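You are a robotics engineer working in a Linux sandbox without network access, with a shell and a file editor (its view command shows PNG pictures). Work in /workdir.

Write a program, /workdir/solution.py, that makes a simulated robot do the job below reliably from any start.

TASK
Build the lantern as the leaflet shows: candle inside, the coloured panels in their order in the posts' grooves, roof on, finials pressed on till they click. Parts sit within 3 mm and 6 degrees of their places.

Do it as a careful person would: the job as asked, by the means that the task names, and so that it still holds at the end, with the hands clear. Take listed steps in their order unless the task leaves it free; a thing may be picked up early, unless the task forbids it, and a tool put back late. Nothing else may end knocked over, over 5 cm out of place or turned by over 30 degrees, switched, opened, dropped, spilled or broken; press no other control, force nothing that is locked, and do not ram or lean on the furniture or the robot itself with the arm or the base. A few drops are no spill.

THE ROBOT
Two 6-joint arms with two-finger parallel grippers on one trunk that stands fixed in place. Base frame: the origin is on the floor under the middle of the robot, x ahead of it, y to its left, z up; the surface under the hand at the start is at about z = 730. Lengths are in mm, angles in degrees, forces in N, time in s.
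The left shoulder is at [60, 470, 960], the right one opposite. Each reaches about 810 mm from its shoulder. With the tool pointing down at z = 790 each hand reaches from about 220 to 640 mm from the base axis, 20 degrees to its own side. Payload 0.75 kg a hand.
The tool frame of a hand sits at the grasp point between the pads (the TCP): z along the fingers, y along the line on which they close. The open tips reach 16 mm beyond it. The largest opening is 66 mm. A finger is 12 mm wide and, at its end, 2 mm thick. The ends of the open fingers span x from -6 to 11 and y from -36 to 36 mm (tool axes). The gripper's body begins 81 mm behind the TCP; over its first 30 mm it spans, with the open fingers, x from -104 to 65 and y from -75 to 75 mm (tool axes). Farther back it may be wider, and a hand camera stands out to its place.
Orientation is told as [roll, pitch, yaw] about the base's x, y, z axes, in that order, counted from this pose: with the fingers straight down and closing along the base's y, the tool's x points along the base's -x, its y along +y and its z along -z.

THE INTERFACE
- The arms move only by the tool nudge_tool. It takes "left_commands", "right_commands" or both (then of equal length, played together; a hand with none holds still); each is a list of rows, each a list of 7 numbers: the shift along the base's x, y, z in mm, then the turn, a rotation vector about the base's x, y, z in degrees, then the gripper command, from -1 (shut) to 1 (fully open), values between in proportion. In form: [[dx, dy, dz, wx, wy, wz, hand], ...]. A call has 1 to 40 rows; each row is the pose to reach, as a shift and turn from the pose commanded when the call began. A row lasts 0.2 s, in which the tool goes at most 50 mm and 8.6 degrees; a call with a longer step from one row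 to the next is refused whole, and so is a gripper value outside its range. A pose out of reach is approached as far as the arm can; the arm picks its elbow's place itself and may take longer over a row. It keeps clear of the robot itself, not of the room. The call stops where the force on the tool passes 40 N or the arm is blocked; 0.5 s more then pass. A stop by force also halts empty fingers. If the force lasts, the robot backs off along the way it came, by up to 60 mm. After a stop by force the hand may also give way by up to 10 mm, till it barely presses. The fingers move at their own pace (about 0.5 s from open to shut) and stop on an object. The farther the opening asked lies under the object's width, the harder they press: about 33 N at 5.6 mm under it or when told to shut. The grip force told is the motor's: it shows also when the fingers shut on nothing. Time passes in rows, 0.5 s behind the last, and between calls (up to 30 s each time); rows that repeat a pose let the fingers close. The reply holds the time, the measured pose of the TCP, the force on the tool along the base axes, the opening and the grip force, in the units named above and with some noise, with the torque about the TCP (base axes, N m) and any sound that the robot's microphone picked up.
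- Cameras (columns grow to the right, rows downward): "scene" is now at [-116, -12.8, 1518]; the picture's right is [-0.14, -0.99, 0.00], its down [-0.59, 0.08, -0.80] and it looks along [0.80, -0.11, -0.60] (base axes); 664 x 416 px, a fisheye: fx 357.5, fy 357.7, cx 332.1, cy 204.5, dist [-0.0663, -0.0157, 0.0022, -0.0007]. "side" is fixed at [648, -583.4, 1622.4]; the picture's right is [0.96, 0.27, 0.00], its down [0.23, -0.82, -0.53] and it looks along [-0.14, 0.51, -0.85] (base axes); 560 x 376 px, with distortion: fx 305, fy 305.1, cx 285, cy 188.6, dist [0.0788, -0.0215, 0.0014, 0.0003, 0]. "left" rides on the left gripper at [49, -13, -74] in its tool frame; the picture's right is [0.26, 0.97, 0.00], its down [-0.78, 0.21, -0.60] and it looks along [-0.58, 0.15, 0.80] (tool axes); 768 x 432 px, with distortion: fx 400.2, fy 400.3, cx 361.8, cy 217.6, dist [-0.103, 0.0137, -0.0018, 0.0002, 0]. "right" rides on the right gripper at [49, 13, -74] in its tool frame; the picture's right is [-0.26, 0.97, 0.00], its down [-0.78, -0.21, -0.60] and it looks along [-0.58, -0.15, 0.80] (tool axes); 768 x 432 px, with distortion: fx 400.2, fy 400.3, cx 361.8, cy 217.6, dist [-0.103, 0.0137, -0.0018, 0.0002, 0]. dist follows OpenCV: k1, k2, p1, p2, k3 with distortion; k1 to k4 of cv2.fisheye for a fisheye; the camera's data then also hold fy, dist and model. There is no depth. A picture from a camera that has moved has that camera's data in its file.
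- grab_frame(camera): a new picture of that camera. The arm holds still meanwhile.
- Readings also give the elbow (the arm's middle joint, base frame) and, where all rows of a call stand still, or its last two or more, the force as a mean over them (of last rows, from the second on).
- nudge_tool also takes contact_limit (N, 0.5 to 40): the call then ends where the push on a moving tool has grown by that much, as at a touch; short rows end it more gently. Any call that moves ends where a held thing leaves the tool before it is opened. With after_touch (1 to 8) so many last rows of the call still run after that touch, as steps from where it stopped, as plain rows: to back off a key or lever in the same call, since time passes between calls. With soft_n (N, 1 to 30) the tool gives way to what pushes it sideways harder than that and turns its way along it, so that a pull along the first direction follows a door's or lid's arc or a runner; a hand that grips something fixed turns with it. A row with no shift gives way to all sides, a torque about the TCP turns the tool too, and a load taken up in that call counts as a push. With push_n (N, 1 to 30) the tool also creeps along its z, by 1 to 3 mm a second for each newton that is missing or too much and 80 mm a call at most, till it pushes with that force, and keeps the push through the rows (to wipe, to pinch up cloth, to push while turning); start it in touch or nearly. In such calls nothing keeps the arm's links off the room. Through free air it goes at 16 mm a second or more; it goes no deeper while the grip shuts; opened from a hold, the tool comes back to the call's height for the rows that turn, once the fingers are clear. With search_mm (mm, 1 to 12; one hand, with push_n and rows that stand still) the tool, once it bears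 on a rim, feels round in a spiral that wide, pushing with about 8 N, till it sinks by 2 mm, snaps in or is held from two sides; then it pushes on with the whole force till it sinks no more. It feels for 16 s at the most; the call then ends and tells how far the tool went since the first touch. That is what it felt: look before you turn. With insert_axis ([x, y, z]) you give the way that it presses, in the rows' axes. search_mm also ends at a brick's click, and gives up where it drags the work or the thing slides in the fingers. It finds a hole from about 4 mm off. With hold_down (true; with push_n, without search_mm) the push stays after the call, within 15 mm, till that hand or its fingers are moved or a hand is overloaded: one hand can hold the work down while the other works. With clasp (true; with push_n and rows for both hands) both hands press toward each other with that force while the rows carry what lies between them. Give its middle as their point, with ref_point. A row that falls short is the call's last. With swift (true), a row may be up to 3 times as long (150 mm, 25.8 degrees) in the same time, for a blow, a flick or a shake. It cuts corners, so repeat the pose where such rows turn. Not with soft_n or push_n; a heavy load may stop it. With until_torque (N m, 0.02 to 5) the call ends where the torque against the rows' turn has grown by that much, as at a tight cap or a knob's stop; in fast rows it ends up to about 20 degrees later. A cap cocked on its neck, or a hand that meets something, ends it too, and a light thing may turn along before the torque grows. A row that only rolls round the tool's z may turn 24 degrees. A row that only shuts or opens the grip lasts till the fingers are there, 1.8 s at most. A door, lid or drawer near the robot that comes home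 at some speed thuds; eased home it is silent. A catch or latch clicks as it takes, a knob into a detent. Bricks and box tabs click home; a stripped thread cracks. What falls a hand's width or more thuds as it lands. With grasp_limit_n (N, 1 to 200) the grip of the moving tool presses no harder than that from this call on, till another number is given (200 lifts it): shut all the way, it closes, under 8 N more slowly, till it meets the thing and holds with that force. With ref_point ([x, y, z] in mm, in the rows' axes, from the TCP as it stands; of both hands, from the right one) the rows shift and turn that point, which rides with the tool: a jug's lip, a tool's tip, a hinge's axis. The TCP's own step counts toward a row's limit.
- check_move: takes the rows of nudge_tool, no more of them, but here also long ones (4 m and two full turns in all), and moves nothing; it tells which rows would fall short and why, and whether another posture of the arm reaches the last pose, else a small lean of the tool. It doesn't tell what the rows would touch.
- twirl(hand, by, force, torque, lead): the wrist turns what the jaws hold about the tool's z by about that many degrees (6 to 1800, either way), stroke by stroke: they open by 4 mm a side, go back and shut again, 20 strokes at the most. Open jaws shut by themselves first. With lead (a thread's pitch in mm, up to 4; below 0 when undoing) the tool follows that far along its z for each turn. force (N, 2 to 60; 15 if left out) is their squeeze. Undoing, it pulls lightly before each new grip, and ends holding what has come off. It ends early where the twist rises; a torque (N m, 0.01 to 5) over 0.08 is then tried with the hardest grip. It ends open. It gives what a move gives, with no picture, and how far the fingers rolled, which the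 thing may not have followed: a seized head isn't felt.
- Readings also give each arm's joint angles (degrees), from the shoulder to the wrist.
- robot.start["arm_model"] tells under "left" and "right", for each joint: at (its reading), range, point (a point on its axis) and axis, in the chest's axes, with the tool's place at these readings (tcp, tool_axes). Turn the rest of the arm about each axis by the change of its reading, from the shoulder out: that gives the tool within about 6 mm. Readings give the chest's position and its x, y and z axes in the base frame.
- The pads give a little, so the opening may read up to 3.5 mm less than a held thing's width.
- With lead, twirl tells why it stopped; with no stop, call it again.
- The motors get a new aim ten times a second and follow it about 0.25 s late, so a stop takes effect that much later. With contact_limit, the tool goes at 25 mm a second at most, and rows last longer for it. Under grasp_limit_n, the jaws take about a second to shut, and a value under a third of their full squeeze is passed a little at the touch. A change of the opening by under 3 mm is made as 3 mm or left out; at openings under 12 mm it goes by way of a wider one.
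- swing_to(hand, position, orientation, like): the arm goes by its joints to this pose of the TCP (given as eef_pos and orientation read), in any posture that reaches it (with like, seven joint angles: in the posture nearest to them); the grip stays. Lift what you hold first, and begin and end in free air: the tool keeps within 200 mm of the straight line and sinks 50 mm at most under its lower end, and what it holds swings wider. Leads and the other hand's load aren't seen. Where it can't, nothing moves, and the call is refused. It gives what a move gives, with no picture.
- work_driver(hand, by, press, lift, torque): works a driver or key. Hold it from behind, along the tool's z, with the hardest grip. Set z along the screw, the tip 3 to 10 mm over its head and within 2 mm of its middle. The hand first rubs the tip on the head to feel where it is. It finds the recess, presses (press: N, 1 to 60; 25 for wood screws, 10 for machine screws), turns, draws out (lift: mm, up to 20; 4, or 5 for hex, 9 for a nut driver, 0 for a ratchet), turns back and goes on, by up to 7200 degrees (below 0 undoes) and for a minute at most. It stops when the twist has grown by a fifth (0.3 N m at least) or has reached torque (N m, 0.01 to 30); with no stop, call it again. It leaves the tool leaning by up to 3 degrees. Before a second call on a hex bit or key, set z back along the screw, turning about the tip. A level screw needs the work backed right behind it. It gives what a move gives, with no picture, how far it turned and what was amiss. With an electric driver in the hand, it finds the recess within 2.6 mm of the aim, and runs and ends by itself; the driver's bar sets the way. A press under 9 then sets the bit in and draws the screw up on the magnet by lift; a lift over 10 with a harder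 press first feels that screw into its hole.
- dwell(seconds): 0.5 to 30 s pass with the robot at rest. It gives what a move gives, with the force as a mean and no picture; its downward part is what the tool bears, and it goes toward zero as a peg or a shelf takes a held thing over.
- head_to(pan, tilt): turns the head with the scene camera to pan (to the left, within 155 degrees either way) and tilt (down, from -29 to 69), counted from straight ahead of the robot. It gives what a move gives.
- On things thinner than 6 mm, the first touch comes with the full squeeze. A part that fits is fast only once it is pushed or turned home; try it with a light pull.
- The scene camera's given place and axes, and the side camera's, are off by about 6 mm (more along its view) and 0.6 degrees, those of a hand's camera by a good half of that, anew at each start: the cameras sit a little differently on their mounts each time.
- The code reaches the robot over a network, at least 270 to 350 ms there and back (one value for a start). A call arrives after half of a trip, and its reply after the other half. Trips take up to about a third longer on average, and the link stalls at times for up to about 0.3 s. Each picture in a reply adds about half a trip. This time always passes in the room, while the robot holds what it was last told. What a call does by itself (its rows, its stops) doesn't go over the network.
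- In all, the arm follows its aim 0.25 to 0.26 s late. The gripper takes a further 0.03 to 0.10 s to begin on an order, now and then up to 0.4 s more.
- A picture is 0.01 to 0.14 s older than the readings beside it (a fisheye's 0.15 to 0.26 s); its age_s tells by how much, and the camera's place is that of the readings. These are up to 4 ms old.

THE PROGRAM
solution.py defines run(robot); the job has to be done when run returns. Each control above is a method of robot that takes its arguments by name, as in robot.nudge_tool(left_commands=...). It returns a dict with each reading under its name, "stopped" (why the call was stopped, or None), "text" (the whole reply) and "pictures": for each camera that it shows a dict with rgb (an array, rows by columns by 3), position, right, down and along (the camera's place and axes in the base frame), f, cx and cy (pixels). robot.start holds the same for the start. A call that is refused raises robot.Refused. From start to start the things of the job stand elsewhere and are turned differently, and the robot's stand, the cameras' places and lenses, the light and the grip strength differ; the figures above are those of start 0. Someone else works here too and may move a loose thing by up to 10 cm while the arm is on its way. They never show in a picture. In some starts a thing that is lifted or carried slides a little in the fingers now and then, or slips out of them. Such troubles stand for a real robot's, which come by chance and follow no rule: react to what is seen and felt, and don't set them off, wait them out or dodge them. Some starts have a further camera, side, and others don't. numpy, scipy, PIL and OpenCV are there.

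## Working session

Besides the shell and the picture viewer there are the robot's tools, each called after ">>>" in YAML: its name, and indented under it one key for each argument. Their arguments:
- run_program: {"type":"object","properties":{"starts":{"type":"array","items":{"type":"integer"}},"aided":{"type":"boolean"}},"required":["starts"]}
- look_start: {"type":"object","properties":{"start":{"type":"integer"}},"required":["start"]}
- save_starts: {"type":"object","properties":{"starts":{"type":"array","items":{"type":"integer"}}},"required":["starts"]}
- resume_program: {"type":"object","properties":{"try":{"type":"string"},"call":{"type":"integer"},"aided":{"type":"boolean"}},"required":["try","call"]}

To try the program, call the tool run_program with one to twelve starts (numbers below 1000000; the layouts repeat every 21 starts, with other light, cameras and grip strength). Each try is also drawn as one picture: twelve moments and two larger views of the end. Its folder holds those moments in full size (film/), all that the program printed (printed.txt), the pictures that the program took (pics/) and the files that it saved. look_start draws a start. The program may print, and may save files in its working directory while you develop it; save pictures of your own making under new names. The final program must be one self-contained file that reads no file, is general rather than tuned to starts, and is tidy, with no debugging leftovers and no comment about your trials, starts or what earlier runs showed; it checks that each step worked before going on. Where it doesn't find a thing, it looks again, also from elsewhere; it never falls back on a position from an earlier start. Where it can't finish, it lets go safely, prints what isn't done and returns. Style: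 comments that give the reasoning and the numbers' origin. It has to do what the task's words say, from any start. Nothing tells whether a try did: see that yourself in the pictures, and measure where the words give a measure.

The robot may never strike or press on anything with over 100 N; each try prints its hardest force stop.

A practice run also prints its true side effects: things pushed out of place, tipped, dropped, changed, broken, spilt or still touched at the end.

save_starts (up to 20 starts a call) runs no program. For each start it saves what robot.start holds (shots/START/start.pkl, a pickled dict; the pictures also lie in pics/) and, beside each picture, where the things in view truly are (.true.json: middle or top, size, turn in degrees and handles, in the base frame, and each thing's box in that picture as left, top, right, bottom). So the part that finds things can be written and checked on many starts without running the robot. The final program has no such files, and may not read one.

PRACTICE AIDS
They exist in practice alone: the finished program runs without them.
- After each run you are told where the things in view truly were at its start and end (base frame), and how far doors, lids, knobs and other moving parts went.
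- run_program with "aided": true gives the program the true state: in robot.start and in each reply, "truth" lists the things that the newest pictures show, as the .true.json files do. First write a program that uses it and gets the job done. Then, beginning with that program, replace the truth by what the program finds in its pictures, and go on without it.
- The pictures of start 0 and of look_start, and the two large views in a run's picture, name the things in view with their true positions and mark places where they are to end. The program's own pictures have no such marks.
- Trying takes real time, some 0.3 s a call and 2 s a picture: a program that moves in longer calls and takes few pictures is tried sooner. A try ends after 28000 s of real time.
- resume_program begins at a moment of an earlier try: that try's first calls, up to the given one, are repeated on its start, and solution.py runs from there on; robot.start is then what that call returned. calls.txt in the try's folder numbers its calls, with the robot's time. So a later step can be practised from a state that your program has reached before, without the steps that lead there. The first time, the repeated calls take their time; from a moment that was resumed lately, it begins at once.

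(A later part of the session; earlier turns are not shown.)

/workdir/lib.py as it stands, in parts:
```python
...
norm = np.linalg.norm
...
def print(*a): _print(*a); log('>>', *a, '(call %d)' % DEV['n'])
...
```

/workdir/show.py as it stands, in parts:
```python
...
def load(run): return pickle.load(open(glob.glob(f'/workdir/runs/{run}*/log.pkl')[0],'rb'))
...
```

>>> run_program:
  starts: [9,10,11,12,13,15,16,17,18,19]
  aided: true

```text
start 9: the program ran to its end; ended at 1533 s after 935 calls; force stops 0; side effects: none; picture: runs/027_start9/film.png
truly, at the start (base frame, mm): lantern base middle [540.0, -104.0, 741.0], turned -92.0 degrees; candle holder middle [376.0, 309.0, 745.0], turned 14.0 degrees; battery candle middle [464.0, 181.0, 754.0], turned 149.0 degrees; grooved post middle [593.0, 253.0, 812.0], turned -90.0 degrees; red panel middle [558.0, -277.0, 792.0], turned -90.0 degrees; grooved post middle [593.0, 193.0, 812.0], turned 0.0 degrees; yellow panel middle [470.0, -277.0, 792.0], turned -90.0 degrees; grooved post middle [593.0, 133.0, 812.0], turned 0.0 degrees; green panel middle [602.0, -277.0, 792.0], turned -90.0 degrees; grooved post middle [593.0, 73.0, 812.0], turned -90.0 degrees; blue panel middle [514.0, -277.0, 792.0], turned -90.0 degrees; domed roof middle [538.0, -417.0, 766.0], turned -90.0 degrees; brass finial middle [473.0, 123.0, 751.0], turned -90.0 degrees; brass finial middle [473.0, 68.0, 751.0], turned -90.0 degrees; brass finial middle [525.0, 123.0, 751.0], turned -90.0 degrees; brass finial middle [525.0, 68.0, 751.0], turned -90.0 degrees
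truly, at the end (base frame, mm): lantern base middle [314.0, -10.0, 741.0], turned -90.0 degrees; candle holder middle [313.0, -11.0, 753.0], turned -13.0 degrees; battery candle middle [312.0, -12.0, 779.0], turned 129.0 degrees; grooved post middle [264.0, 40.0, 813.0], turned -90.0 degrees; red panel middle [265.0, -11.0, 808.0], turned -90.0 degrees; grooved post middle [364.0, -61.0, 813.0], turned 89.0 degrees; yellow panel middle [314.0, -60.0, 808.0], turned 180.0 degrees; grooved post middle [264.0, -60.0, 812.0], turned 0.0 degrees; green panel middle [365.0, -11.0, 808.0], turned -90.0 degrees; grooved post middle [364.0, 39.0, 812.0], turned 178.0 degrees; blue panel middle [314.0, 40.0, 808.0], turned -180.0 degrees; domed roof middle [315.0, -11.0, 897.0], turned 0.0 degrees; brass finial middle [364.0, 39.0, 891.0], turned -104.0 degrees; brass finial middle [264.0, 41.0, 891.0], turned -134.0 degrees; brass finial middle [264.0, -60.0, 891.0], turned -136.0 degrees; brass finial middle [364.0, -62.0, 891.0], turned -106.0 degrees
cpu 170 s, 208 pictures, last: done, press [28, 16, 8]

start 10: the program ran to its end; ended at 1624 s after 926 calls; force stops 1, the hardest at 46 N; side effects: lantern roof is still touched; picture: runs/027_start10/film.png
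truly, at the start (base frame, mm): lantern base middle [535.0, -117.0, 741.0], turned -89.0 degrees; candle holder middle [376.0, 204.0, 745.0], turned -125.0 degrees; battery candle middle [350.0, 274.0, 748.0], turned -86.0 degrees; grooved post middle [593.0, 253.0, 812.0], turned -90.0 degrees; red panel middle [581.0, -281.0, 792.0], turned -93.0 degrees; grooved post middle [593.0, 193.0, 812.0], turned 0.0 degrees; yellow panel middle [493.0, -276.0, 792.0], turned -93.0 degrees; grooved post middle [593.0, 133.0, 812.0], turned 0.0 degrees; green panel middle [625.0, -284.0, 792.0], turned -93.0 degrees; grooved post middle [593.0, 73.0, 812.0], turned -90.0 degrees; blue panel middle [537.0, -279.0, 792.0], turned -93.0 degrees; domed roof middle [553.0, -420.0, 766.0], turned -93.0 degrees; brass finial middle [473.0, 123.0, 751.0], turned -90.0 degrees; brass finial middle [473.0, 68.0, 751.0], turned -90.0 degrees; brass finial middle [525.0, 123.0, 751.0], turned -90.0 degrees; brass finial middle [525.0, 68.0, 751.0], turned -90.0 degrees
truly, at the end (base frame, mm): lantern base middle [360.0, 49.0, 741.0], turned -145.0 degrees; candle holder middle [361.0, 49.0, 753.0], turned 155.0 degrees; battery candle middle [360.0, 50.0, 779.0], turned -177.0 degrees; grooved post middle [372.0, 120.0, 813.0], turned -145.0 degrees; red panel middle [331.0, 93.0, 809.0], turned -146.0 degrees; grooved post middle [348.0, -21.0, 812.0], turned 35.0 degrees; yellow panel middle [319.0, 20.0, 808.0], turned 125.0 degrees; grooved post middle [289.0, 65.0, 813.0], turned -56.0 degrees; green panel middle [421.0, 12.0, 759.0], turned -159.0 degrees; grooved post middle [254.0, -41.0, 802.0], turned 105.0 degrees; blue panel middle [465.0, 113.0, 750.0], turned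 131.0 degrees; domed roof middle [218.0, 23.0, 883.0], turned -120.0 degrees; brass finial middle [236.0, -45.0, 878.0], turned -178.0 degrees; brass finial middle [503.0, 63.0, 751.0], turned -84.0 degrees; brass finial middle [270.0, 90.0, 739.0], turned 177.0 degrees; brass finial middle [554.0, 69.0, 751.0], turned -84.0 degrees
Trying again: the base is not where it was
FOUND base was [314. -12. 730.] [([280.0, -67.0, 741.0], -90.0, 0)]
Trying again: the left arm was stopped (stopped in row 1 (left hand): the held thing left the tool; the commanded pose is now the measured one)
Trying again: the left arm was stopped (stopped in row 12 (left hand): the force on the tool passed its limit at 46 N (the readings are from after the stop); the commanded pose is now the measured one)
Trying again: the finial is not where it was
FOUND finial was [258.  49. 875.] [([432.0, 35.0, 891.0], -154.0, 0), ([503.0, 63.0, 751.0], -84.0, 0), ([369.0, 113.0, 892.0], -178.0, 0), ([554.0, 69.0, 751.0], -84.0, 0)]
Trying again: the finial is not where it was
FOUND finial was [264. -69. 864.] [([236.0, -44.0, 878.0], -177.0, 14), ([503.0, 63.0, 751.0], -84.0, 0), ([270.0, 90.0, 739.0], 177.0, 85), ([554.0, 69.0, 751.0], -84.0, 0)]
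EL))
    ~~~~~~~~~~~~^^^^^^^^^^^^^^^^^^^^^^^^^^^^^^^^^^^^^^^^^^^^^^^^^^^^^^^^^^^
  File "solution.py", line 1337, in inspect
    raise Missing(part)
<run_path>.Missing: the finial is not where it was

cpu 202 s, 193 pictures, last: take finial, press [26]

start 11: the program ran to its end; ended at 1527 s after 834 calls; force stops 0; side effects: none; picture: runs/027_start11/film.png
truly, at the start (base frame, mm): lantern base middle [569.0, -105.0, 741.0], turned -97.0 degrees; candle holder middle [454.0, 213.0, 751.0], turned -34.0 degrees; battery candle middle [365.0, 216.0, 748.0], turned 129.0 degrees; grooved post middle [593.0, 253.0, 812.0], turned -90.0 degrees; red panel middle [556.0, -285.0, 792.0], turned -92.0 degrees; grooved post middle [593.0, 193.0, 812.0], turned 0.0 degrees; yellow panel middle [468.0, -281.0, 792.0], turned -92.0 degrees; grooved post middle [593.0, 133.0, 812.0], turned 0.0 degrees; green panel middle [600.0, -287.0, 792.0], turned -92.0 degrees; grooved post middle [593.0, 73.0, 812.0], turned -90.0 degrees; blue panel middle [512.0, -283.0, 792.0], turned -92.0 degrees; domed roof middle [531.0, -424.0, 766.0], turned -92.0 degrees; brass finial middle [473.0, 123.0, 751.0], turned -90.0 degrees; brass finial middle [473.0, 68.0, 751.0], turned -90.0 degrees; brass finial middle [525.0, 123.0, 751.0], turned -90.0 degrees; brass finial middle [525.0, 68.0, 751.0], turned -90.0 degrees
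truly, at the end (base frame, mm): lantern base middle [316.0, -12.0, 741.0], turned -91.0 degrees; candle holder middle [317.0, -13.0, 753.0], turned -61.0 degrees; battery candle middle [318.0, -14.0, 779.0], turned 104.0 degrees; grooved post middle [267.0, 39.0, 812.0], turned -89.0 degrees; red panel middle [267.0, -12.0, 808.0], turned -91.0 degrees; grooved post middle [366.0, -63.0, 812.0], turned 86.0 degrees; yellow panel middle [316.0, -61.0, 808.0], turned 179.0 degrees; grooved post middle [266.0, -61.0, 812.0], turned -1.0 degrees; green panel middle [367.0, -13.0, 808.0], turned -90.0 degrees; grooved post middle [367.0, 38.0, 812.0], turned 179.0 degrees; blue panel middle [317.0, 39.0, 808.0], turned 180.0 degrees; domed roof middle [316.0, -12.0, 897.0], turned -1.0 degrees; brass finial middle [367.0, 38.0, 891.0], turned -108.0 degrees; brass finial middle [267.0, 39.0, 891.0], turned -122.0 degrees; brass finial middle [266.0, -61.0, 891.0], turned -93.0 degrees; brass finial middle [366.0, -63.0, 891.0], turned -106.0 degrees
Trying again: the left arm was stopped (stopped in row 1 (left hand): the held thing left the tool; the commanded pose is now the measured one)
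cpu 164 s, 177 pictures, last: done, press [14, 29, 15]

start 12: the program ran to its end; ended at 1496 s after 883 calls; force stops 0; side effects: none; picture: runs/027_start12/film.png
truly, at the start (base frame, mm): lantern base middle [528.0, -97.0, 741.0], turned -90.0 degrees; candle holder middle [375.0, 307.0, 745.0], turned 58.0 degrees; battery candle middle [313.0, 202.0, 748.0], turned -118.0 degrees; grooved post middle [593.0, 253.0, 812.0], turned -90.0 degrees; red panel middle [548.0, -276.0, 792.0], turned -90.0 degrees; grooved post middle [593.0, 193.0, 812.0], turned 0.0 degrees; yellow panel middle [460.0, -276.0, 792.0], turned -90.0 degrees; grooved post middle [593.0, 133.0, 812.0], turned 0.0 degrees; green panel middle [592.0, -276.0, 792.0], turned -90.0 degrees; grooved post middle [593.0, 73.0, 812.0], turned -90.0 degrees; blue panel middle [504.0, -276.0, 792.0], turned -90.0 degrees; domed roof middle [528.0, -416.0, 766.0], turned -90.0 degrees; brass finial middle [473.0, 123.0, 751.0], turned -90.0 degrees; brass finial middle [473.0, 68.0, 751.0], turned -90.0 degrees; brass finial middle [525.0, 123.0, 751.0], turned -90.0 degrees; brass finial middle [525.0, 68.0, 751.0], turned -90.0 degrees
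truly, at the end (base frame, mm): lantern base middle [317.0, -9.0, 741.0], turned -89.0 degrees; candle holder middle [317.0, -10.0, 753.0], turned 32.0 degrees; battery candle middle [319.0, -10.0, 779.0], turned -135.0 degrees; grooved post middle [266.0, 40.0, 813.0], turned -89.0 degrees; red panel middle [268.0, -11.0, 808.0], turned -89.0 degrees; grooved post middle [368.0, -58.0, 813.0], turned 91.0 degrees; yellow panel middle [318.0, -59.0, 808.0], turned -179.0 degrees; grooved post middle [268.0, -60.0, 812.0], turned 0.0 degrees; green panel middle [367.0, -9.0, 808.0], turned -89.0 degrees; grooved post middle [366.0, 42.0, 812.0], turned -178.0 degrees; blue panel middle [316.0, 40.0, 808.0], turned -179.0 degrees; domed roof middle [317.0, -9.0, 897.0], turned 1.0 degrees; brass finial middle [366.0, 42.0, 891.0], turned -102.0 degrees; brass finial middle [266.0, 40.0, 891.0], turned -119.0 degrees; brass finial middle [268.0, -60.0, 891.0], turned -134.0 degrees; brass finial middle [368.0, -58.0, 891.0], turned -106.0 degrees
cpu 159 s, 182 pictures, last: done, press [13, 14, 16]

start 13: the program ran to its end; ended at 1769 s after 1020 calls; force stops 0; side effects: none; picture: runs/027_start13/film.png
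truly, at the start (base frame, mm): lantern base middle [571.0, -111.0, 741.0], turned -89.0 degrees; candle holder middle [287.0, 199.0, 745.0], turned 51.0 degrees; battery candle middle [478.0, 206.0, 754.0], turned -70.0 degrees; grooved post middle [593.0, 253.0, 812.0], turned -90.0 degrees; red panel middle [558.0, -277.0, 792.0], turned -90.0 degrees; grooved post middle [593.0, 193.0, 812.0], turned 0.0 degrees; yellow panel middle [470.0, -277.0, 792.0], turned -90.0 degrees; grooved post middle [593.0, 133.0, 812.0], turned 0.0 degrees; green panel middle [602.0, -277.0, 792.0], turned -90.0 degrees; grooved post middle [593.0, 73.0, 812.0], turned -90.0 degrees; blue panel middle [514.0, -277.0, 792.0], turned -90.0 degrees; domed roof middle [538.0, -417.0, 766.0], turned -90.0 degrees; brass finial middle [473.0, 123.0, 751.0], turned -90.0 degrees; brass finial middle [473.0, 68.0, 751.0], turned -90.0 degrees; brass finial middle [525.0, 123.0, 751.0], turned -90.0 degrees; brass finial middle [525.0, 68.0, 751.0], turned -90.0 degrees
truly, at the end (base frame, mm): lantern base middle [319.0, -10.0, 741.0], turned -89.0 degrees; candle holder middle [318.0, -10.0, 753.0], turned 31.0 degrees; battery candle middle [318.0, -11.0, 779.0], turned -74.0 degrees; grooved post middle [268.0, 40.0, 812.0], turned -89.0 degrees; red panel middle [270.0, -10.0, 808.0], turned -89.0 degrees; grooved post middle [370.0, -59.0, 813.0], turned 89.0 degrees; yellow panel middle [319.0, -59.0, 808.0], turned -179.0 degrees; grooved post middle [270.0, -60.0, 812.0], turned 1.0 degrees; green panel middle [369.0, -9.0, 808.0], turned -89.0 degrees; grooved post middle [368.0, 41.0, 812.0], turned -179.0 degrees; blue panel middle [318.0, 41.0, 808.0], turned -179.0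 degrees; domed roof middle [319.0, -10.0, 897.0], turned 1.0 degrees; brass finial middle [368.0, 41.0, 891.0], turned -106.0 degrees; brass finial middle [268.0, 40.0, 891.0], turned -120.0 degrees; brass finial middle [270.0, -60.0, 891.0], turned -132.0 degrees; brass finial middle [370.0, -59.0, 891.0], turned -106.0 degrees
Trying again: the holder is not where it was
FOUND holder was [286. 200. 730.] [([340.0, 206.0, 745.0], 50.0, 0)]
cpu 168 s, 196 pictures, last: done, press [22, 27, 17, 19]

start 15: the program ran to its end; ended at 1631 s after 964 calls; force stops 0; side effects: none; picture: runs/027_start15/film.png
truly, at the start (base frame, mm): lantern base middle [543.0, -103.0, 741.0], turned -92.0 degrees; candle holder middle [419.0, 250.0, 747.0], turned 118.0 degrees; battery candle middle [331.0, 326.0, 748.0], turned 98.0 degrees; grooved post middle [593.0, 253.0, 812.0], turned -90.0 degrees; red panel middle [533.0, -277.0, 792.0], turned -90.0 degrees; grooved post middle [593.0, 193.0, 812.0], turned 0.0 degrees; yellow panel middle [445.0, -277.0, 792.0], turned -90.0 degrees; grooved post middle [593.0, 133.0, 812.0], turned 0.0 degrees; green panel middle [577.0, -277.0, 792.0], turned -90.0 degrees; grooved post middle [593.0, 73.0, 812.0], turned -90.0 degrees; blue panel middle [489.0, -277.0, 792.0], turned -90.0 degrees; domed roof middle [514.0, -417.0, 766.0], turned -90.0 degrees; brass finial middle [473.0, 123.0, 751.0], turned -90.0 degrees; brass finial middle [473.0, 68.0, 751.0], turned -90.0 degrees; brass finial middle [525.0, 123.0, 751.0], turned -90.0 degrees; brass finial middle [525.0, 68.0, 751.0], turned -90.0 degrees
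truly, at the end (base frame, mm): lantern base middle [312.0, -12.0, 741.0], turned -90.0 degrees; candle holder middle [312.0, -13.0, 753.0], turned 90.0 degrees; battery candle middle [313.0, -13.0, 779.0], turned 59.0 degrees; grooved post middle [262.0, 37.0, 812.0], turned -89.0 degrees; red panel middle [263.0, -13.0, 808.0], turned -90.0 degrees; grooved post middle [363.0, -62.0, 813.0], turned 90.0 degrees; yellow panel middle [313.0, -63.0, 808.0], turned -180.0 degrees; grooved post middle [263.0, -63.0, 812.0], turned 0.0 degrees; green panel middle [362.0, -12.0, 808.0], turned -89.0 degrees; grooved post middle [362.0, 38.0, 812.0], turned -179.0 degrees; blue panel middle [311.0, 37.0, 808.0], turned -179.0 degrees; domed roof middle [313.0, -12.0, 897.0], turned 1.0 degrees; brass finial middle [262.0, 37.0, 891.0], turned -106.0 degrees; brass finial middle [362.0, 38.0, 891.0], turned -120.0 degrees; brass finial middle [263.0, -63.0, 891.0], turned -134.0 degrees; brass finial middle [363.0, -62.0, 891.0], turned -106.0 degrees
Trying again: the base is not where it was
FOUND base was [ 543. -103.  730.] [([444.0, -89.0, 741.0], -90.0, 0)]
cpu 163 s, 191 pictures, last: done, press [28, 22, 16, 15]

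start 16: the program ran to its end; ended at 1448 s after 834 calls; force stops 0; side effects: none; picture: runs/027_start16/film.png
truly, at the start (base frame, mm): lantern base middle [575.0, -99.0, 741.0], turned -90.0 degrees; candle holder middle [488.0, 348.0, 745.0], turned 48.0 degrees; battery candle middle [324.0, 228.0, 748.0], turned -151.0 degrees; grooved post middle [593.0, 253.0, 812.0], turned -90.0 degrees; red panel middle [549.0, -282.0, 792.0], turned -87.0 degrees; grooved post middle [593.0, 193.0, 812.0], turned 0.0 degrees; yellow panel middle [461.0, -286.0, 792.0], turned -87.0 degrees; grooved post middle [593.0, 133.0, 812.0], turned 0.0 degrees; green panel middle [593.0, -280.0, 792.0], turned -87.0 degrees; grooved post middle [593.0, 73.0, 812.0], turned -90.0 degrees; blue panel middle [505.0, -284.0, 792.0], turned -87.0 degrees; domed roof middle [536.0, -423.0, 766.0], turned -87.0 degrees; brass finial middle [473.0, 123.0, 751.0], turned -90.0 degrees; brass finial middle [473.0, 68.0, 751.0], turned -90.0 degrees; brass finial middle [525.0, 123.0, 751.0], turned -90.0 degrees; brass finial middle [525.0, 68.0, 751.0], turned -90.0 degrees
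truly, at the end (base frame, mm): lantern base middle [318.0, -15.0, 741.0], turned -87.0 degrees; candle holder middle [319.0, -16.0, 753.0], turned 1.0 degrees; battery candle middle [319.0, -17.0, 779.0], turned -163.0 degrees; grooved post middle [266.0, 33.0, 812.0], turned -87.0 degrees; red panel middle [269.0, -17.0, 808.0], turned -87.0 degrees; grooved post middle [370.0, -63.0, 812.0], turned 91.0 degrees; yellow panel middle [320.0, -65.0, 808.0], turned -177.0 degrees; grooved post middle [270.0, -67.0, 812.0], turned -1.0 degrees; green panel middle [368.0, -12.0, 808.0], turned -87.0 degrees; grooved post middle [366.0, 37.0, 812.0], turned -177.0 degrees; blue panel middle [316.0, 35.0, 808.0], turned -177.0 degrees; domed roof middle [319.0, -15.0, 897.0], turned 2.0 degrees; brass finial middle [266.0, 33.0, 891.0], turned -99.0 degrees; brass finial middle [366.0, 37.0, 891.0], turned -88.0 degrees; brass finial middle [270.0, -67.0, 891.0], turned -132.0 degrees; brass finial middle [370.0, -63.0, 891.0], turned -103.0 degrees
Trying again: the right arm was stopped (stopped in row 3 (right hand): the held thing left the tool; the commanded pose is now the measured one)
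cpu 154 s, 172 pictures, last: done, press [18, 22, 4]

start 17: the program ran to its end; ended at 1561 s after 896 calls; force stops 0; side effects: none; picture: runs/027_start17/film.png
truly, at the start (base frame, mm): lantern base middle [551.0, -95.0, 741.0], turned -86.0 degrees; candle holder middle [321.0, 261.0, 745.0], turned 13.0 degrees; battery candle middle [494.0, 253.0, 754.0], turned -29.0 degrees; grooved post middle [593.0, 253.0, 812.0], turned -90.0 degrees; red panel middle [558.0, -277.0, 792.0], turned -90.0 degrees; grooved post middle [593.0, 193.0, 812.0], turned 0.0 degrees; yellow panel middle [470.0, -277.0, 792.0], turned -90.0 degrees; grooved post middle [593.0, 133.0, 812.0], turned 0.0 degrees; green panel middle [602.0, -277.0, 792.0], turned -90.0 degrees; grooved post middle [593.0, 73.0, 812.0], turned -90.0 degrees; blue panel middle [514.0, -277.0, 792.0], turned -90.0 degrees; domed roof middle [538.0, -417.0, 766.0], turned -90.0 degrees; brass finial middle [473.0, 123.0, 751.0], turned -90.0 degrees; brass finial middle [473.0, 68.0, 751.0], turned -90.0 degrees; brass finial middle [525.0, 123.0, 751.0], turned -90.0 degrees; brass finial middle [525.0, 68.0, 751.0], turned -90.0 degrees
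truly, at the end (base frame, mm): lantern base middle [319.0, -12.0, 741.0], turned -92.0 degrees; candle holder middle [320.0, -13.0, 753.0], turned -14.0 degrees; battery candle middle [320.0, -14.0, 779.0], turned -137.0 degrees; grooved post middle [270.0, 40.0, 813.0], turned -91.0 degrees; red panel middle [270.0, -11.0, 808.0], turned -92.0 degrees; grooved post middle [367.0, -63.0, 813.0], turned 87.0 degrees; yellow panel middle [318.0, -62.0, 808.0], turned 179.0 degrees; grooved post middle [267.0, -60.0, 812.0], turned -4.0 degrees; green panel middle [368.0, -13.0, 808.0], turned -91.0 degrees; grooved post middle [370.0, 37.0, 812.0], turned 176.0 degrees; blue panel middle [321.0, 39.0, 808.0], turned 179.0 degrees; domed roof middle [318.0, -11.0, 897.0], turned -2.0 degrees; brass finial middle [370.0, 37.0, 891.0], turned -90.0 degrees; brass finial middle [270.0, 40.0, 891.0], turned -152.0 degrees; brass finial middle [267.0, -61.0, 891.0], turned -106.0 degrees; brass finial middle [368.0, -64.0, 891.0], turned -107.0 degrees
cpu 157 s, 184 pictures, last: done, press [27, 3, 15, 4]

start 18: the program ran to its end; ended at 1469 s after 842 calls; force stops 0; side effects: none; picture: runs/027_start18/film.png
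truly, at the start (base frame, mm): lantern base middle [562.0, -91.0, 741.0], turned -76.0 degrees; candle holder middle [373.0, 249.0, 745.0], turned 141.0 degrees; battery candle middle [467.0, 252.0, 754.0], turned -58.0 degrees; grooved post middle [593.0, 253.0, 812.0], turned -90.0 degrees; red panel middle [538.0, -275.0, 792.0], turned -89.0 degrees; grooved post middle [593.0, 193.0, 812.0], turned 0.0 degrees; yellow panel middle [450.0, -277.0, 792.0], turned -89.0 degrees; grooved post middle [593.0, 133.0, 812.0], turned 0.0 degrees; green panel middle [582.0, -275.0, 792.0], turned -89.0 degrees; grooved post middle [593.0, 73.0, 812.0], turned -90.0 degrees; blue panel middle [494.0, -276.0, 792.0], turned -89.0 degrees; domed roof middle [521.0, -415.0, 766.0], turned -89.0 degrees; brass finial middle [473.0, 123.0, 751.0], turned -90.0 degrees; brass finial middle [473.0, 68.0, 751.0], turned -90.0 degrees; brass finial middle [525.0, 123.0, 751.0], turned -90.0 degrees; brass finial middle [525.0, 68.0, 751.0], turned -90.0 degrees
truly, at the end (base frame, mm): lantern base middle [314.0, -6.0, 741.0], turned -90.0 degrees; candle holder middle [315.0, -6.0, 753.0], turned 124.0 degrees; battery candle middle [316.0, -7.0, 779.0], turned -60.0 degrees; grooved post middle [265.0, 44.0, 813.0], turned -90.0 degrees; red panel middle [264.0, -5.0, 808.0], turned -90.0 degrees; grooved post middle [364.0, -55.0, 813.0], turned 91.0 degrees; yellow panel middle [314.0, -55.0, 808.0], turned -180.0 degrees; grooved post middle [264.0, -56.0, 812.0], turned 0.0 degrees; green panel middle [365.0, -5.0, 808.0], turned -91.0 degrees; grooved post middle [364.0, 44.0, 812.0], turned -180.0 degrees; blue panel middle [314.0, 45.0, 808.0], turned 180.0 degrees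; domed roof middle [314.0, -6.0, 897.0], turned 0.0 degrees; brass finial middle [364.0, 44.0, 891.0], turned -107.0 degrees; brass finial middle [265.0, 44.0, 891.0], turned -136.0 degrees; brass finial middle [264.0, -56.0, 891.0], turned -137.0 degrees; brass finial middle [364.0, -55.0, 891.0], turned -106.0 degrees
cpu 160 s, 171 pictures, last: done, press [20, 18, 12, 25]

start 19: the program ran to its end; ended at 1487 s after 889 calls; force stops 0; side effects: none; picture: runs/027_start19/film.png
truly, at the start (base frame, mm): lantern base middle [552.0, -110.0, 741.0], turned -84.0 degrees; candle holder middle [343.0, 254.0, 745.0], turned 58.0 degrees; battery candle middle [498.0, 193.0, 754.0], turned -90.0 degrees; grooved post middle [593.0, 253.0, 812.0], turned -90.0 degrees; red panel middle [556.0, -281.0, 792.0], turned -91.0 degrees; grooved post middle [593.0, 193.0, 812.0], turned 0.0 degrees; yellow panel middle [468.0, -281.0, 792.0], turned -91.0 degrees; grooved post middle [593.0, 133.0, 812.0], turned 0.0 degrees; green panel middle [600.0, -282.0, 792.0], turned -91.0 degrees; grooved post middle [593.0, 73.0, 812.0], turned -90.0 degrees; blue panel middle [512.0, -281.0, 792.0], turned -91.0 degrees; domed roof middle [535.0, -421.0, 766.0], turned -91.0 degrees; brass finial middle [473.0, 123.0, 751.0], turned -90.0 degrees; brass finial middle [473.0, 68.0, 751.0], turned -90.0 degrees; brass finial middle [525.0, 123.0, 751.0], turned -90.0 degrees; brass finial middle [525.0, 68.0, 751.0], turned -90.0 degrees
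truly, at the end (base frame, mm): lantern base middle [314.0, -9.0, 741.0], turned -89.0 degrees; candle holder middle [313.0, -8.0, 753.0], turned 30.0 degrees; battery candle middle [314.0, -8.0, 779.0], turned -14.0 degrees; grooved post middle [263.0, 41.0, 813.0], turned -89.0 degrees; red panel middle [264.0, -9.0, 808.0], turned -89.0 degrees; grooved post middle [364.0, -58.0, 813.0], turned 91.0 degrees; yellow panel middle [314.0, -59.0, 808.0], turned -179.0 degrees; grooved post middle [264.0, -60.0, 812.0], turned 1.0 degrees; green panel middle [363.0, -8.0, 808.0], turned -89.0 degrees; grooved post middle [363.0, 42.0, 812.0], turned 178.0 degrees; blue panel middle [313.0, 42.0, 808.0], turned -179.0 degrees; domed roof middle [314.0, -9.0, 897.0], turned 1.0 degrees; brass finial middle [363.0, 42.0, 891.0], turned -104.0 degrees; brass finial middle [263.0, 41.0, 891.0], turned -137.0 degrees; brass finial middle [264.0, -60.0, 891.0], turned -133.0 degrees; brass finial middle [364.0, -58.0, 891.0], turned -104.0 degrees
cpu 166 s, 187 pictures, last: done, press [23, 7, 28, 18]
```

```bash
cd /workdir; for s in 10 11 16; do echo "### $s"; grep -n -B12 -A5 "Trying again: the .* arm was stopped (stopped in row [13] " runs/027_start$s/dev.txt | cut -c1-150 | grep -v "pic " ; done; echo; grep -n -A28 "row 1 (left" runs/027_start10/dev.txt | cut -c1-150 | tail -32
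```

```text
### 10
895-   look off [ 0.3  0.4  6.4  0.1 -0.  -0. ] h 6.4 a 0.5 F [ 0.  -3.1  1.6] call 844
896-   steer off [-0.9 -1.   3.6 -0.1 -0.  -0.1] h 3.6 a 1.4 F [ 0.5 -1.4  2.3] call 845
897-   steer off [-0.2 -2.5  1.1 -0.5 -0.3 -0. ] h 1.1 a 2.5 F [ 1.3 -2.8  8.4] call 846
902-  RESULT finial [1.7 1.6 0.7]
903-== call 852 t 1460: press_home finial
905-   [call 863] heard snap stopped None
906-   [call 865] heard None stopped stopped in row 1 (left hand): the held thing left the tool; the commanded pose is now the measured one
907:>> Trying again: the left arm was stopped (stopped in row 1 (left hand): the held thing left the tool; the commanded pose is now the measured one)
908-== call 865 t 1478: take finial
909-  plan finial [472.  69. 736.] -> [260. -55. 875.] left lean 5 pads [ 0.  0. 13.] yaws -30 -60 5.8s
910-   [call 866] heard pop stopped stopped in row 12 (left hand): the force on the tool passed its limit at 46 N (the readings are from after the sto
911->> Trying again: the left arm was stopped (stopped in row 12 (left hand): the force on the tool passed its limit at 46 N (the readings are from af
912-== call 866 t 1487: press_home finial
### 11
849-   look off [ 0.3  0.2  4.2 -1.  -0.   0.2] h 4.2 a 0.3 F [ 2.3 -4.9  0.3] call 752
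850-   steer off [-1.7  0.8  3.2 -0.3 -0.3  0.3] h 3.2 a 1.9 F [-3.2  6.5 -0.3] call 753
851-   steer off [-0.3 -1.7  1.  -0.3 -0.3  0.2] h 1.0 a 1.7 F [-4.   7.4  3. ] call 754
856-  RESULT finial [1.3 1.6 0.5]
857-== call 760 t 1407: press_home finial
859-   [call 774] heard snap stopped None
860-   [call 776] heard None stopped stopped in row 1 (left hand): the held thing left the tool; the commanded pose is now the measured one
861:>> Trying again: the left arm was stopped (stopped in row 1 (left hand): the held thing left the tool; the commanded pose is now the measured one)
862-== call 776 t 1430: take finial
863-  plan finial [524.  69. 737.] -> [365. -63. 874.] left lean 20 pads [ 0.  0. 13.] yaws -45 -61 1.3s
866-  grip 16.2 33.0 call 791
### 16
772-   look off [ 0.2  1.1  3.5 -0.6  0.5 -0.2] h 3.5 a 1.1 F [ 2.9 -4.4  1.9] call 704
773-   steer off [ 0.3 -3.1  1.5 -1.4  0.1 -0.2] h 1.5 a 3.1 F [ 4.3 -8.4 11.2] call 705
778-  RESULT finial [1.3 2.5 1.5]
779-== call 711 t 1248: press_home finial
781-   [call 721] heard snap stopped None
782-   [call 723] heard None stopped stopped in row 3 (right hand): the held thing left the tool; the commanded pose is now the measured one
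783:>> Trying again: the right arm was stopped (stopped in row 3 (right hand): the held thing left the tool; the commanded pose is now the measured on
784-== call 723 t 1266: take finial
785-  plan finial [472.  69. 737.] -> [365.  39. 875.] left lean 5 pads [ 0.  0. 13.] yaws -30 -30 6.6s

906:   [call 865] heard None stopped stopped in row 1 (left hand): the held thing left the tool; the commanded pose is now the measured one
907:>> Trying again: the left arm was stopped (stopped in row 1 (left hand): the held thing left the tool; the commanded pose is now the measured one)
908-== call 865 t 1478: take finial
909-  plan finial [472.  69. 736.] -> [260. -55. 875.] left lean 5 pads [ 0.  0. 13.] yaws -30 -60 5.8s
910-   [call 866] heard pop stopped stopped in row 12 (left hand): the force on the tool passed its limit at 46 N (the readings are from after the sto
911->> Trying again: the left arm was stopped (stopped in row 12 (left hand): the force on the tool passed its limit at 46 N (the readings are from af
912-== call 866 t 1487: press_home finial
913-   pic 179 finial: False found 0.25 surprise 2.3 n 79 move [-1.  -3.4  0.3  0.3 -0.3  0.1] 
914->> Trying again: the finial is not where it was (call 868)
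915-== call 868 t 1490: take finial
916->> FOUND finial was [258.  49. 875.] [([432.0, 35.0, 891.0], -154.0, 0), ([503.0, 63.0, 751.0], -84.0, 0), ([369.0, 113.0, 892.0], -178.0, 0), ([5
917-  plan finial [432.  35. 875.] -> [260. -55. 875.] left lean 10 pads [ 0.  0. 13.] yaws -49 -90 19.1s
918-   pic 181 finial: True found 0.95 surprise 0.5 n 84 move [-0.  -0.8  0.3 -0.1  0.1 -0. ] 
919-   pic 182 finial: True found 0.74 surprise 1.4 n 86 move [-0.  -0.8  0.5 -0.1 -0.5  0. ] 
920-  grip 16.2 32.5 call 886
921-== call 887 t 1538: set_in finial
922-   [call 888] heard thud stopped None
923-   watch off [-1.8 -2.  35.4 -0.6  0.6  0. ] h 35.4 a 2.7 F [ 1.3 -3.7  0.1] call 889
924-   pic 183 base: False found 0.13 surprise 2.1 n 177 move [ 3.2  1.   1.3  0.1 -0.3  0.2] 
925-   pic 183 roof: False found 0.24 surprise 2.5 n 345 move [-0.1  0.1 -1.  -1.1 -0.6  2.1] 
926-   pic 183 post: False found 0.21 surprise 3.0 n 151 move [ 1.4 -3.1 -0.6  1.4  0.8  0. ] 
927-   pic 184 base: not in view
928-   pic 184 roof: False found 0.09 surprise 3.4 n 173 move [ 1.5 -3.4  0.1 -1.  -1.3 -0.1] 
929-   pic 184 post: False found 0.09 surprise 2.7 n 38 move [-0.2 -2.8  0.4  1.3 -0.2  0.3] 
930-   pic 183 finial: False found 0.70 surprise 5.4 n 49 move [-3.6  3.  -1.1  8.8  5.5  0.3] 
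931-   pic 184 finial: False found 0.46 surprise 1.3 n 76 move [-0.   0.7  1.2  2.   1.1  0.1] 
932-   pic 183 finial: True found 0.89 surprise 3.6 n 46 move [-3.   5.   0.1 14.6 10.   0.7] 
933-   pic 184 finial: True found 0.76 surprise 1.6 n 76 move [-0.1 -0.3  1.  -1.4 -0.  -0.2] 
934-   look off [  1.6  -5.7  35.8 -15.8  -5.7   0.9] h 35.8 a 5.9 F [ 1.3 -3.7  0.1] call 891
935-   pic 185 base: False found 0.16 surprise 4.8 n 187 move [-3.4  6.7  0.7  0.5  0.2  0.3] 
```

View /workdir/runs/027_start10/film.png

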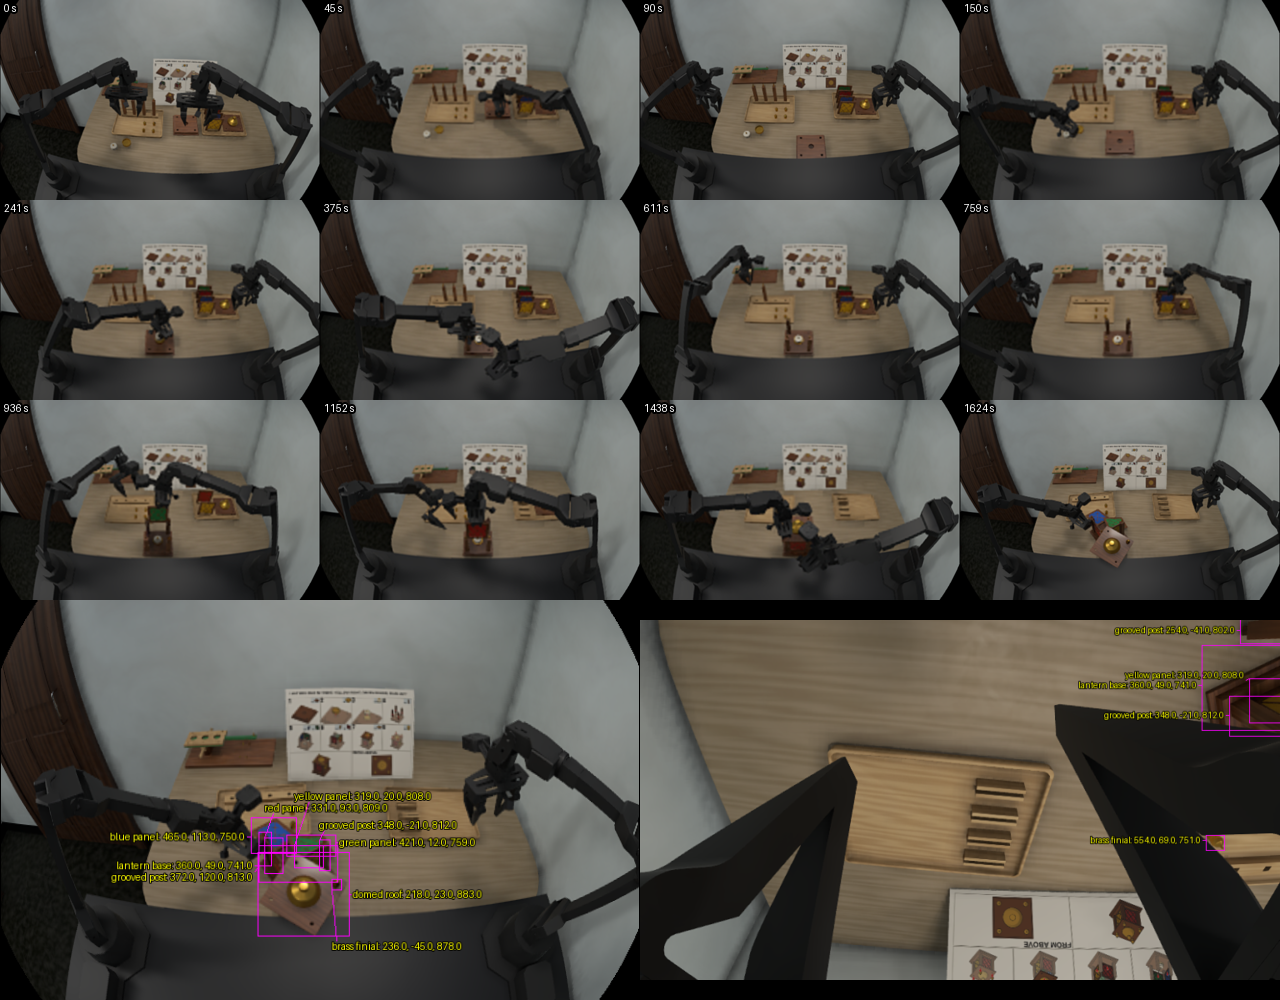

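```bash
cd /workdir && cat > q.py <<'E'
from lib import *
from show import load
from builtins import print
for run,name in ('027_start10','base'),('027_start15','base'),('027_start13','holder'),('026_start1','holder'),('026_start4','finial'),('026_start5','finial'),('026_start7','finial'):
    L=load(run); last=None; print(run,name); M={m['n']:m['text'] for m in L['marks']}; k=0
    for c in L['calls']:
        r=c['r']; T=r.get('truth')
        if not T: continue
        P=[np.array(t['centre']) for t in T if t['name'].endswith(name)]
        if name=='finial': P=[p for p in P if p[2]<760 and min(norm(p[:2]-q) for q in [(473,123),(473,68),(525,123),(525,68)])>20]; P=P or [np.zeros(3)]
        if not P: continue
        if last is not None and norm(P[0]-last[1])>30 and k<3:
            k+=1; print('  seen at call',last[0],last[1],'then',c['n'],P[0])
            for d in L['calls']:
                if last[0]-2<=d['n']<=c['n'] and c['n']-last[0]<9: rr=d['r']; print('     ',d['n'],d['name'],M.get(d['n'],''),rr.get('left_eef_pos'),rr.get('right_eef_pos'),rr.get('time'), 'truth' in rr)
            if name!='base': break
        last=c['n'],P[0]
E
python3 q.py | cut -c1-170
```

```text
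027_start10 base
  seen at call 30 [ 534. -117.  741.] then 31 [ 493. -119.  741.]
      28 nudge_tool  [288.6, 342.2, 1033.1] [495.3, -112.3, 759.6] 50.7 True
      29 nudge_tool  [288.6, 342.3, 1033.1] [495.2, -112.2, 759.0] 51.7 True
      30 nudge_tool  [288.6, 342.3, 1033.1] [494.9, -112.2, 758.1] 53.1 True
      31 nudge_tool  [288.8, 342.3, 1033.3] [453.6, -113.6, 757.0] 55.1 True
  seen at call 31 [ 493. -119.  741.] then 32 [ 443. -118.  741.]
      29 nudge_tool  [288.6, 342.3, 1033.1] [495.2, -112.2, 759.0] 51.7 True
      30 nudge_tool  [288.6, 342.3, 1033.1] [494.9, -112.2, 758.1] 53.1 True
      31 nudge_tool  [288.8, 342.3, 1033.3] [453.6, -113.6, 757.0] 55.1 True
      32 nudge_tool  [288.7, 342.3, 1033.4] [403.8, -112.9, 756.5] 57.2 True
  seen at call 32 [ 443. -118.  741.] then 33 [ 401. -117.  743.]
      30 nudge_tool  [288.6, 342.3, 1033.1] [494.9, -112.2, 758.1] 53.1 True
      31 nudge_tool  [288.8, 342.3, 1033.3] [453.6, -113.6, 757.0] 55.1 True
      32 nudge_tool  [288.7, 342.3, 1033.4] [403.8, -112.9, 756.5] 57.2 True
      33 nudge_tool  [288.7, 342.3, 1033.5] [362.1, -112.1, 758.3] 59.2 True
027_start15 base
  seen at call 18 [ 543. -103.  741.] then 19 [486. -95. 741.]
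      16 grab_frame  None None None True
      17 nudge_tool  [289.7, 343.7, 1031.9] [492.0, -139.8, 828.3] 37.1 True
      18 grab_frame  None None None True
      19 nudge_tool  [289.7, 343.4, 1032.3] [501.4, -104.8, 805.6] 40.6 True
  seen at call 19 [486. -95. 741.] then 20 [444. -89. 741.]
      17 nudge_tool  [289.7, 343.7, 1031.9] [492.0, -139.8, 828.3] 37.1 True
      18 grab_frame  None None None True
      19 nudge_tool  [289.7, 343.4, 1032.3] [501.4, -104.8, 805.6] 40.6 True
      20 grab_frame fetch_base  None None None True
  seen at call 39 [444. -88. 741.] then 40 [404. -92. 741.]
      37 nudge_tool  [289.4, 343.7, 1033.0] [446.2, -128.6, 759.6] 67.7 True
      38 nudge_tool  [289.4, 343.7, 1033.0] [446.6, -129.2, 759.7] 68.8 True
      39 nudge_tool  [289.4, 343.7, 1033.1] [446.2, -130.0, 759.6] 70.3 True
      40 nudge_tool  [289.4, 343.7, 1033.1] [404.6, -133.9, 759.0] 72.6 True
027_start13 holder
  seen at call 53 [290. 199. 746.] then 54 [340. 206. 745.]
      51 nudge_tool  [223.7, 262.8, 863.9] [300.2, -346.0, 1040.3] 107.3 True
      52 grab_frame  None None None True
      53 nudge_tool  [284.8, 198.7, 809.1] [300.1, -346.2, 1040.4] 110.8 True
      54 grab_frame take holder None None None True
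026_start1 holder
  seen at call 52 [480. 155. 751.] then 53 [538. 136. 751.]
      50 nudge_tool take holder [292.8, 345.0, 1038.5] [297.4, -342.9, 1038.5] 90.5 True
      51 nudge_tool  [431.3, 213.9, 833.5] [297.3, -343.1, 1038.8] 96.2 True
      52 grab_frame  None None None True
      53 nudge_tool  [481.2, 160.0, 816.3] [297.2, -343.3, 1038.9] 99.2 True
026_start4 finial
  seen at call 744 [0. 0. 0.] then 745 [539. 186. 751.]
      742 nudge_tool  [408.4, 167.7, 842.7] [290.4, -343.1, 1038.0] 1294.9 True
      743 grab_frame  None None None True
      744 nudge_tool  [409.5, 164.8, 842.5] [290.4, -343.1, 1038.1] 1297.3 True
      745 nudge_tool  [470.3, 127.6, 802.2] [290.4, -343.2, 1038.1] 1299.4 True
026_start5 finial
026_start7 finial
  seen at call 629 [0. 0. 0.] then 630 [491. 192. 751.]
      627 nudge_tool  [414.4, 157.7, 835.4] [291.7, -338.5, 1042.1] 1078.0 True
      628 grab_frame  None None None True
      629 nudge_tool  [415.2, 154.5, 834.8] [291.7, -338.5, 1042.2] 1080.4 True
      630 nudge_tool  [471.5, 119.5, 805.5] [291.7, -338.5, 1042.3] 1082.5 True
```

```bash
cd /workdir && cat > q.py <<'E'
from lib import *
from show import load
from builtins import print
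L=load('027_start10'); M={m['n']:m['text'] for m in L['marks']}
for d in L['calls'][32:62]:
    rr=d['r']; print(d['n'],d['name'],M.get(d['n'],''),rr.get('left_eef_pos'),rr.get('right_eef_pos'),rr.get('right_opening'),rr.get('time'),[t['centre'] for t in rr.get('truth',[]) if 'base' in t['name']], rr.get('right_contact_force'))
E
python3 q.py | cut -c1-170; sed -n 1,32p runs/027_start10/dev.txt | cut -c1-150
```

```text
33 nudge_tool  [288.7, 342.3, 1033.5] [362.1, -112.1, 758.3] 52.7 59.2 [[401.0, -117.0, 743.0]] [6.4, 7.9, -6.9]
34 nudge_tool  [288.7, 342.3, 1033.5] [319.3, -111.5, 760.8] 52.7 61.2 [[358.0, -117.0, 746.0]] [5.4, 7.1, -7.7]
35 nudge_tool  [288.7, 342.3, 1033.6] [273.9, -111.6, 761.3] 52.7 63.2 [[313.0, -117.0, 747.0]] [4.3, 7.3, -7.0]
36 nudge_tool  [288.6, 342.4, 1033.7] [274.1, -80.3, 759.8] 52.7 65.1 [[313.0, -86.0, 745.0]] [-3.5, -7.6, -0.7]
37 nudge_tool  [288.6, 342.4, 1033.7] [274.0, -43.1, 757.8] 52.7 66.9 [[313.0, -49.0, 744.0]] [-3.5, -9.3, -1.1]
38 nudge_tool  [288.6, 342.4, 1033.8] [274.4, -8.3, 758.4] 52.7 68.8 [[313.0, -14.0, 744.0]] [-3.6, -10.3, -1.5]
39 nudge_tool  [288.6, 342.4, 1033.8] [274.3, -8.2, 757.0] 52.7 70.0 [[313.0, -14.0, 743.0]] [-3.3, -7.4, -1.2]
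40 nudge_tool  [288.6, 342.4, 1033.8] [274.4, -7.7, 757.2] 61.7 71.4 [[313.0, -14.0, 741.0]] [-2.8, -6.8, 0.4]
41 nudge_tool fetch_base  [288.5, 342.1, 1033.6] [275.2, -5.4, 799.6] 61.7 74.0 [[313.0, -14.0, 741.0]] [-0.4, -2.0, -4.7]
42 nudge_tool  [288.4, 342.1, 1033.7] [237.3, -34.9, 867.8] 61.7 77.8 [[313.0, -14.0, 741.0]] [2.6, 9.5, -1.7]
43 nudge_tool  [288.4, 342.1, 1033.7] [236.8, -35.3, 867.8] 65.7 79.2 [[313.0, -14.0, 741.0]] [3.2, 9.1, -1.9]
44 grab_frame  None None None None [[313.0, -14.0, 741.0]] None
45 nudge_tool  [288.4, 342.1, 1033.8] [281.3, -79.2, 815.5] 65.7 83.7 [[312.0, -15.0, 741.0]] [0.5, 1.0, 2.0]
46 grab_frame fetch_base  None None None None [[280.0, -67.0, 741.0]] None
47 nudge_tool  [288.4, 342.1, 1033.9] [300.8, -345.2, 1034.5] 65.7 87.9 [[280.0, -67.0, 741.0]] [4.6, 3.0, 1.1]
48 head_to  [288.4, 342.1, 1034.0] [301.1, -346.8, 1034.9] 65.7 89.3 [[280.0, -67.0, 741.0]] [5.3, 3.1, 1.3]
49 grab_frame  None None None None [[280.0, -67.0, 741.0]] None
50 nudge_tool  [288.3, 342.2, 1034.0] [156.2, -82.7, 899.6] 65.7 93.1 [[280.0, -67.0, 741.0]] [-1.3, -6.5, 0.0]
51 grab_frame  None None None None [[280.0, -67.0, 741.0]] None
52 nudge_tool  [288.3, 342.2, 1034.1] [256.9, -76.7, 852.1] 65.7 97.5 [[280.0, -67.0, 741.0]] [1.1, 2.1, 3.0]
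53 grab_frame  None None None None [[280.0, -67.0, 741.0]] None
54 nudge_tool  [288.4, 342.6, 1034.3] [283.2, -105.9, 801.1] 65.7 100.9 [[280.0, -67.0, 741.0]] [3.6, 9.2, -3.0]
55 grab_frame  None None None None [[280.0, -67.0, 741.0]] None
56 nudge_tool  [288.4, 342.6, 1034.3] [284.5, -105.8, 794.6] 65.7 103.0 [[280.0, -67.0, 741.0]] [0.5, 1.2, 1.9]
57 nudge_tool  [288.4, 342.6, 1034.3] [284.1, -104.9, 770.0] 65.7 104.8 [[280.0, -67.0, 741.0]] [1.5, 2.0, 3.0]
58 nudge_tool  [288.4, 342.6, 1034.3] [282.7, -106.8, 755.9] 65.7 106.2 [[280.0, -67.0, 741.0]] [-2.7, -1.7, 3.2]
59 nudge_tool  [288.4, 342.6, 1034.3] [282.9, -106.2, 757.1] 65.7 107.2 [[280.0, -67.0, 741.0]] [-3.2, -6.4, 1.6]
60 nudge_tool  [288.4, 342.6, 1034.4] [282.8, -104.9, 757.8] 65.7 108.2 [[280.0, -67.0, 741.0]] [-3.1, -7.4, 2.3]
61 nudge_tool  [288.4, 342.6, 1034.4] [282.9, -104.7, 757.8] 52.7 109.7 [[280.0, -67.0, 741.0]] [-2.7, -5.2, 3.6]
62 nudge_tool  [288.4, 342.6, 1034.4] [313.9, -104.9, 757.8] 52.7 111.5 [[311.0, -66.0, 741.0]] [-7.6, -7.1, 2.6]
   pic 1 fingers: True found 1.00 surprise 0.6 n 120 move [ 0.2 -0.3  0.1  0.   0.   0.2] 
   pic 3 fingers: True found 0.96 surprise 1.7 n 120 move [-0.2  2.6  4.4 -0.1  0.3 -0. ] 
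== call 14 t 30: fetch_base 
   pic 5 base: True found 0.94 surprise 1.5 n 534 move [ 7.1 -1.5  2.8 -3.1 -2.3  1.6] 
   pic 6 base: True found 0.93 surprise 1.2 n 313 move [ 0.6  1.7  0.7 -0.2 -0.1  0. ] 
   pic 7 base: True found 0.96 surprise 0.6 n 199 move [-0.9  0.1 -0.3  0.1 -0.1 -0. ] 
  grip 52.7 32.6 call 30
== call 41 t 74: fetch_base 
   pic 8 base: True found 0.94 surprise 0.7 n 421 move [-0.5  0.3 -0.6 -0.1 -0.2 -0.1] 
   pic 9 base: False found 0.04 surprise 1.5 n 381 move [-3.1  0.  -0.5  0.1  0.2  0.1] 
>> Trying again: the base is not where it was (call 46)
== call 46 t 84: fetch_base 
>> FOUND base was [314. -12. 730.] [([280.0, -67.0, 741.0], -90.0, 0)] (call 49)
   pic 11 base: True found 0.88 surprise 0.9 n 335 move [ 1.7  2.8 -0.3 -0.1 -0.1 -0. ] 
   pic 12 base: True found 0.96 surprise 1.0 n 259 move [ 0.2 -0.4 -0.6  0.1  0.1  0.1] 
   pic 13 base: True found 0.96 surprise 0.9 n 164 move [ 0.2 -0.8  0.4  0.2 -0.2 -0. ] 
  grip 52.7 32.8 call 61
== call 67 t 120: fetch_base 
   pic 14 base: True found 0.92 surprise 0.5 n 431 move [-1.2  1.2 -0.4 -0.  -0.  -0.1] 
   pic 15 base: True found 0.93 surprise 0.9 n 381 move [-1.   0.2  0.3  0.   0.2  0. ] 
   pic 16 base: True found 0.92 surprise 1.3 n 432 move [ 2.5 -8.2  6.4 -0.9 -2.1  0.3] 
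   pic 17 base: True found 0.89 surprise 1.3 n 390 move [-1.2  1.6 -1.8  0.2  0.3 -0. ] 
== call 78 t 146: take holder
  plan holder [376. 204. 730.] -> [312. -11. 738.] left lean 0 pads [ 0.  0. 26.] yaws -35 -60 2.1s
   pic 18 holder: True found 0.88 surprise 0.5 n 191 move [ 0.5 -2.1 -0.6  0.  -0.1  0. ] 
   pic 18 candle: True found 0.91 surprise 1.2 n 123 move [-0.9  0.7 -2.6 -0.9 -0.2 -0. ] 
   pic 19 holder: True found 0.90 surprise 0.7 n 177 move [-0.5 -0.4  0.1  0.2  0.2 -0. ] 
  grip 47.0 33.0 call 91
== call 92 t 168: set_in holder
   watch off [-0.9 -0.6 32.5  0.3 -0.3  0.4] h 32.5 a 1.1 F [-0.1  0.7  0.9] call 94
   pic 20 base: True found 0.91 surprise 0.7 n 480 move [-0.7  0.2  0.6  0.   0.1 -0.1] 
   pic 21 base: True found 0.94 surprise 0.5 n 177 move [ 0.1 -0.   0.2 -0.1 -0.   0.2] 
```

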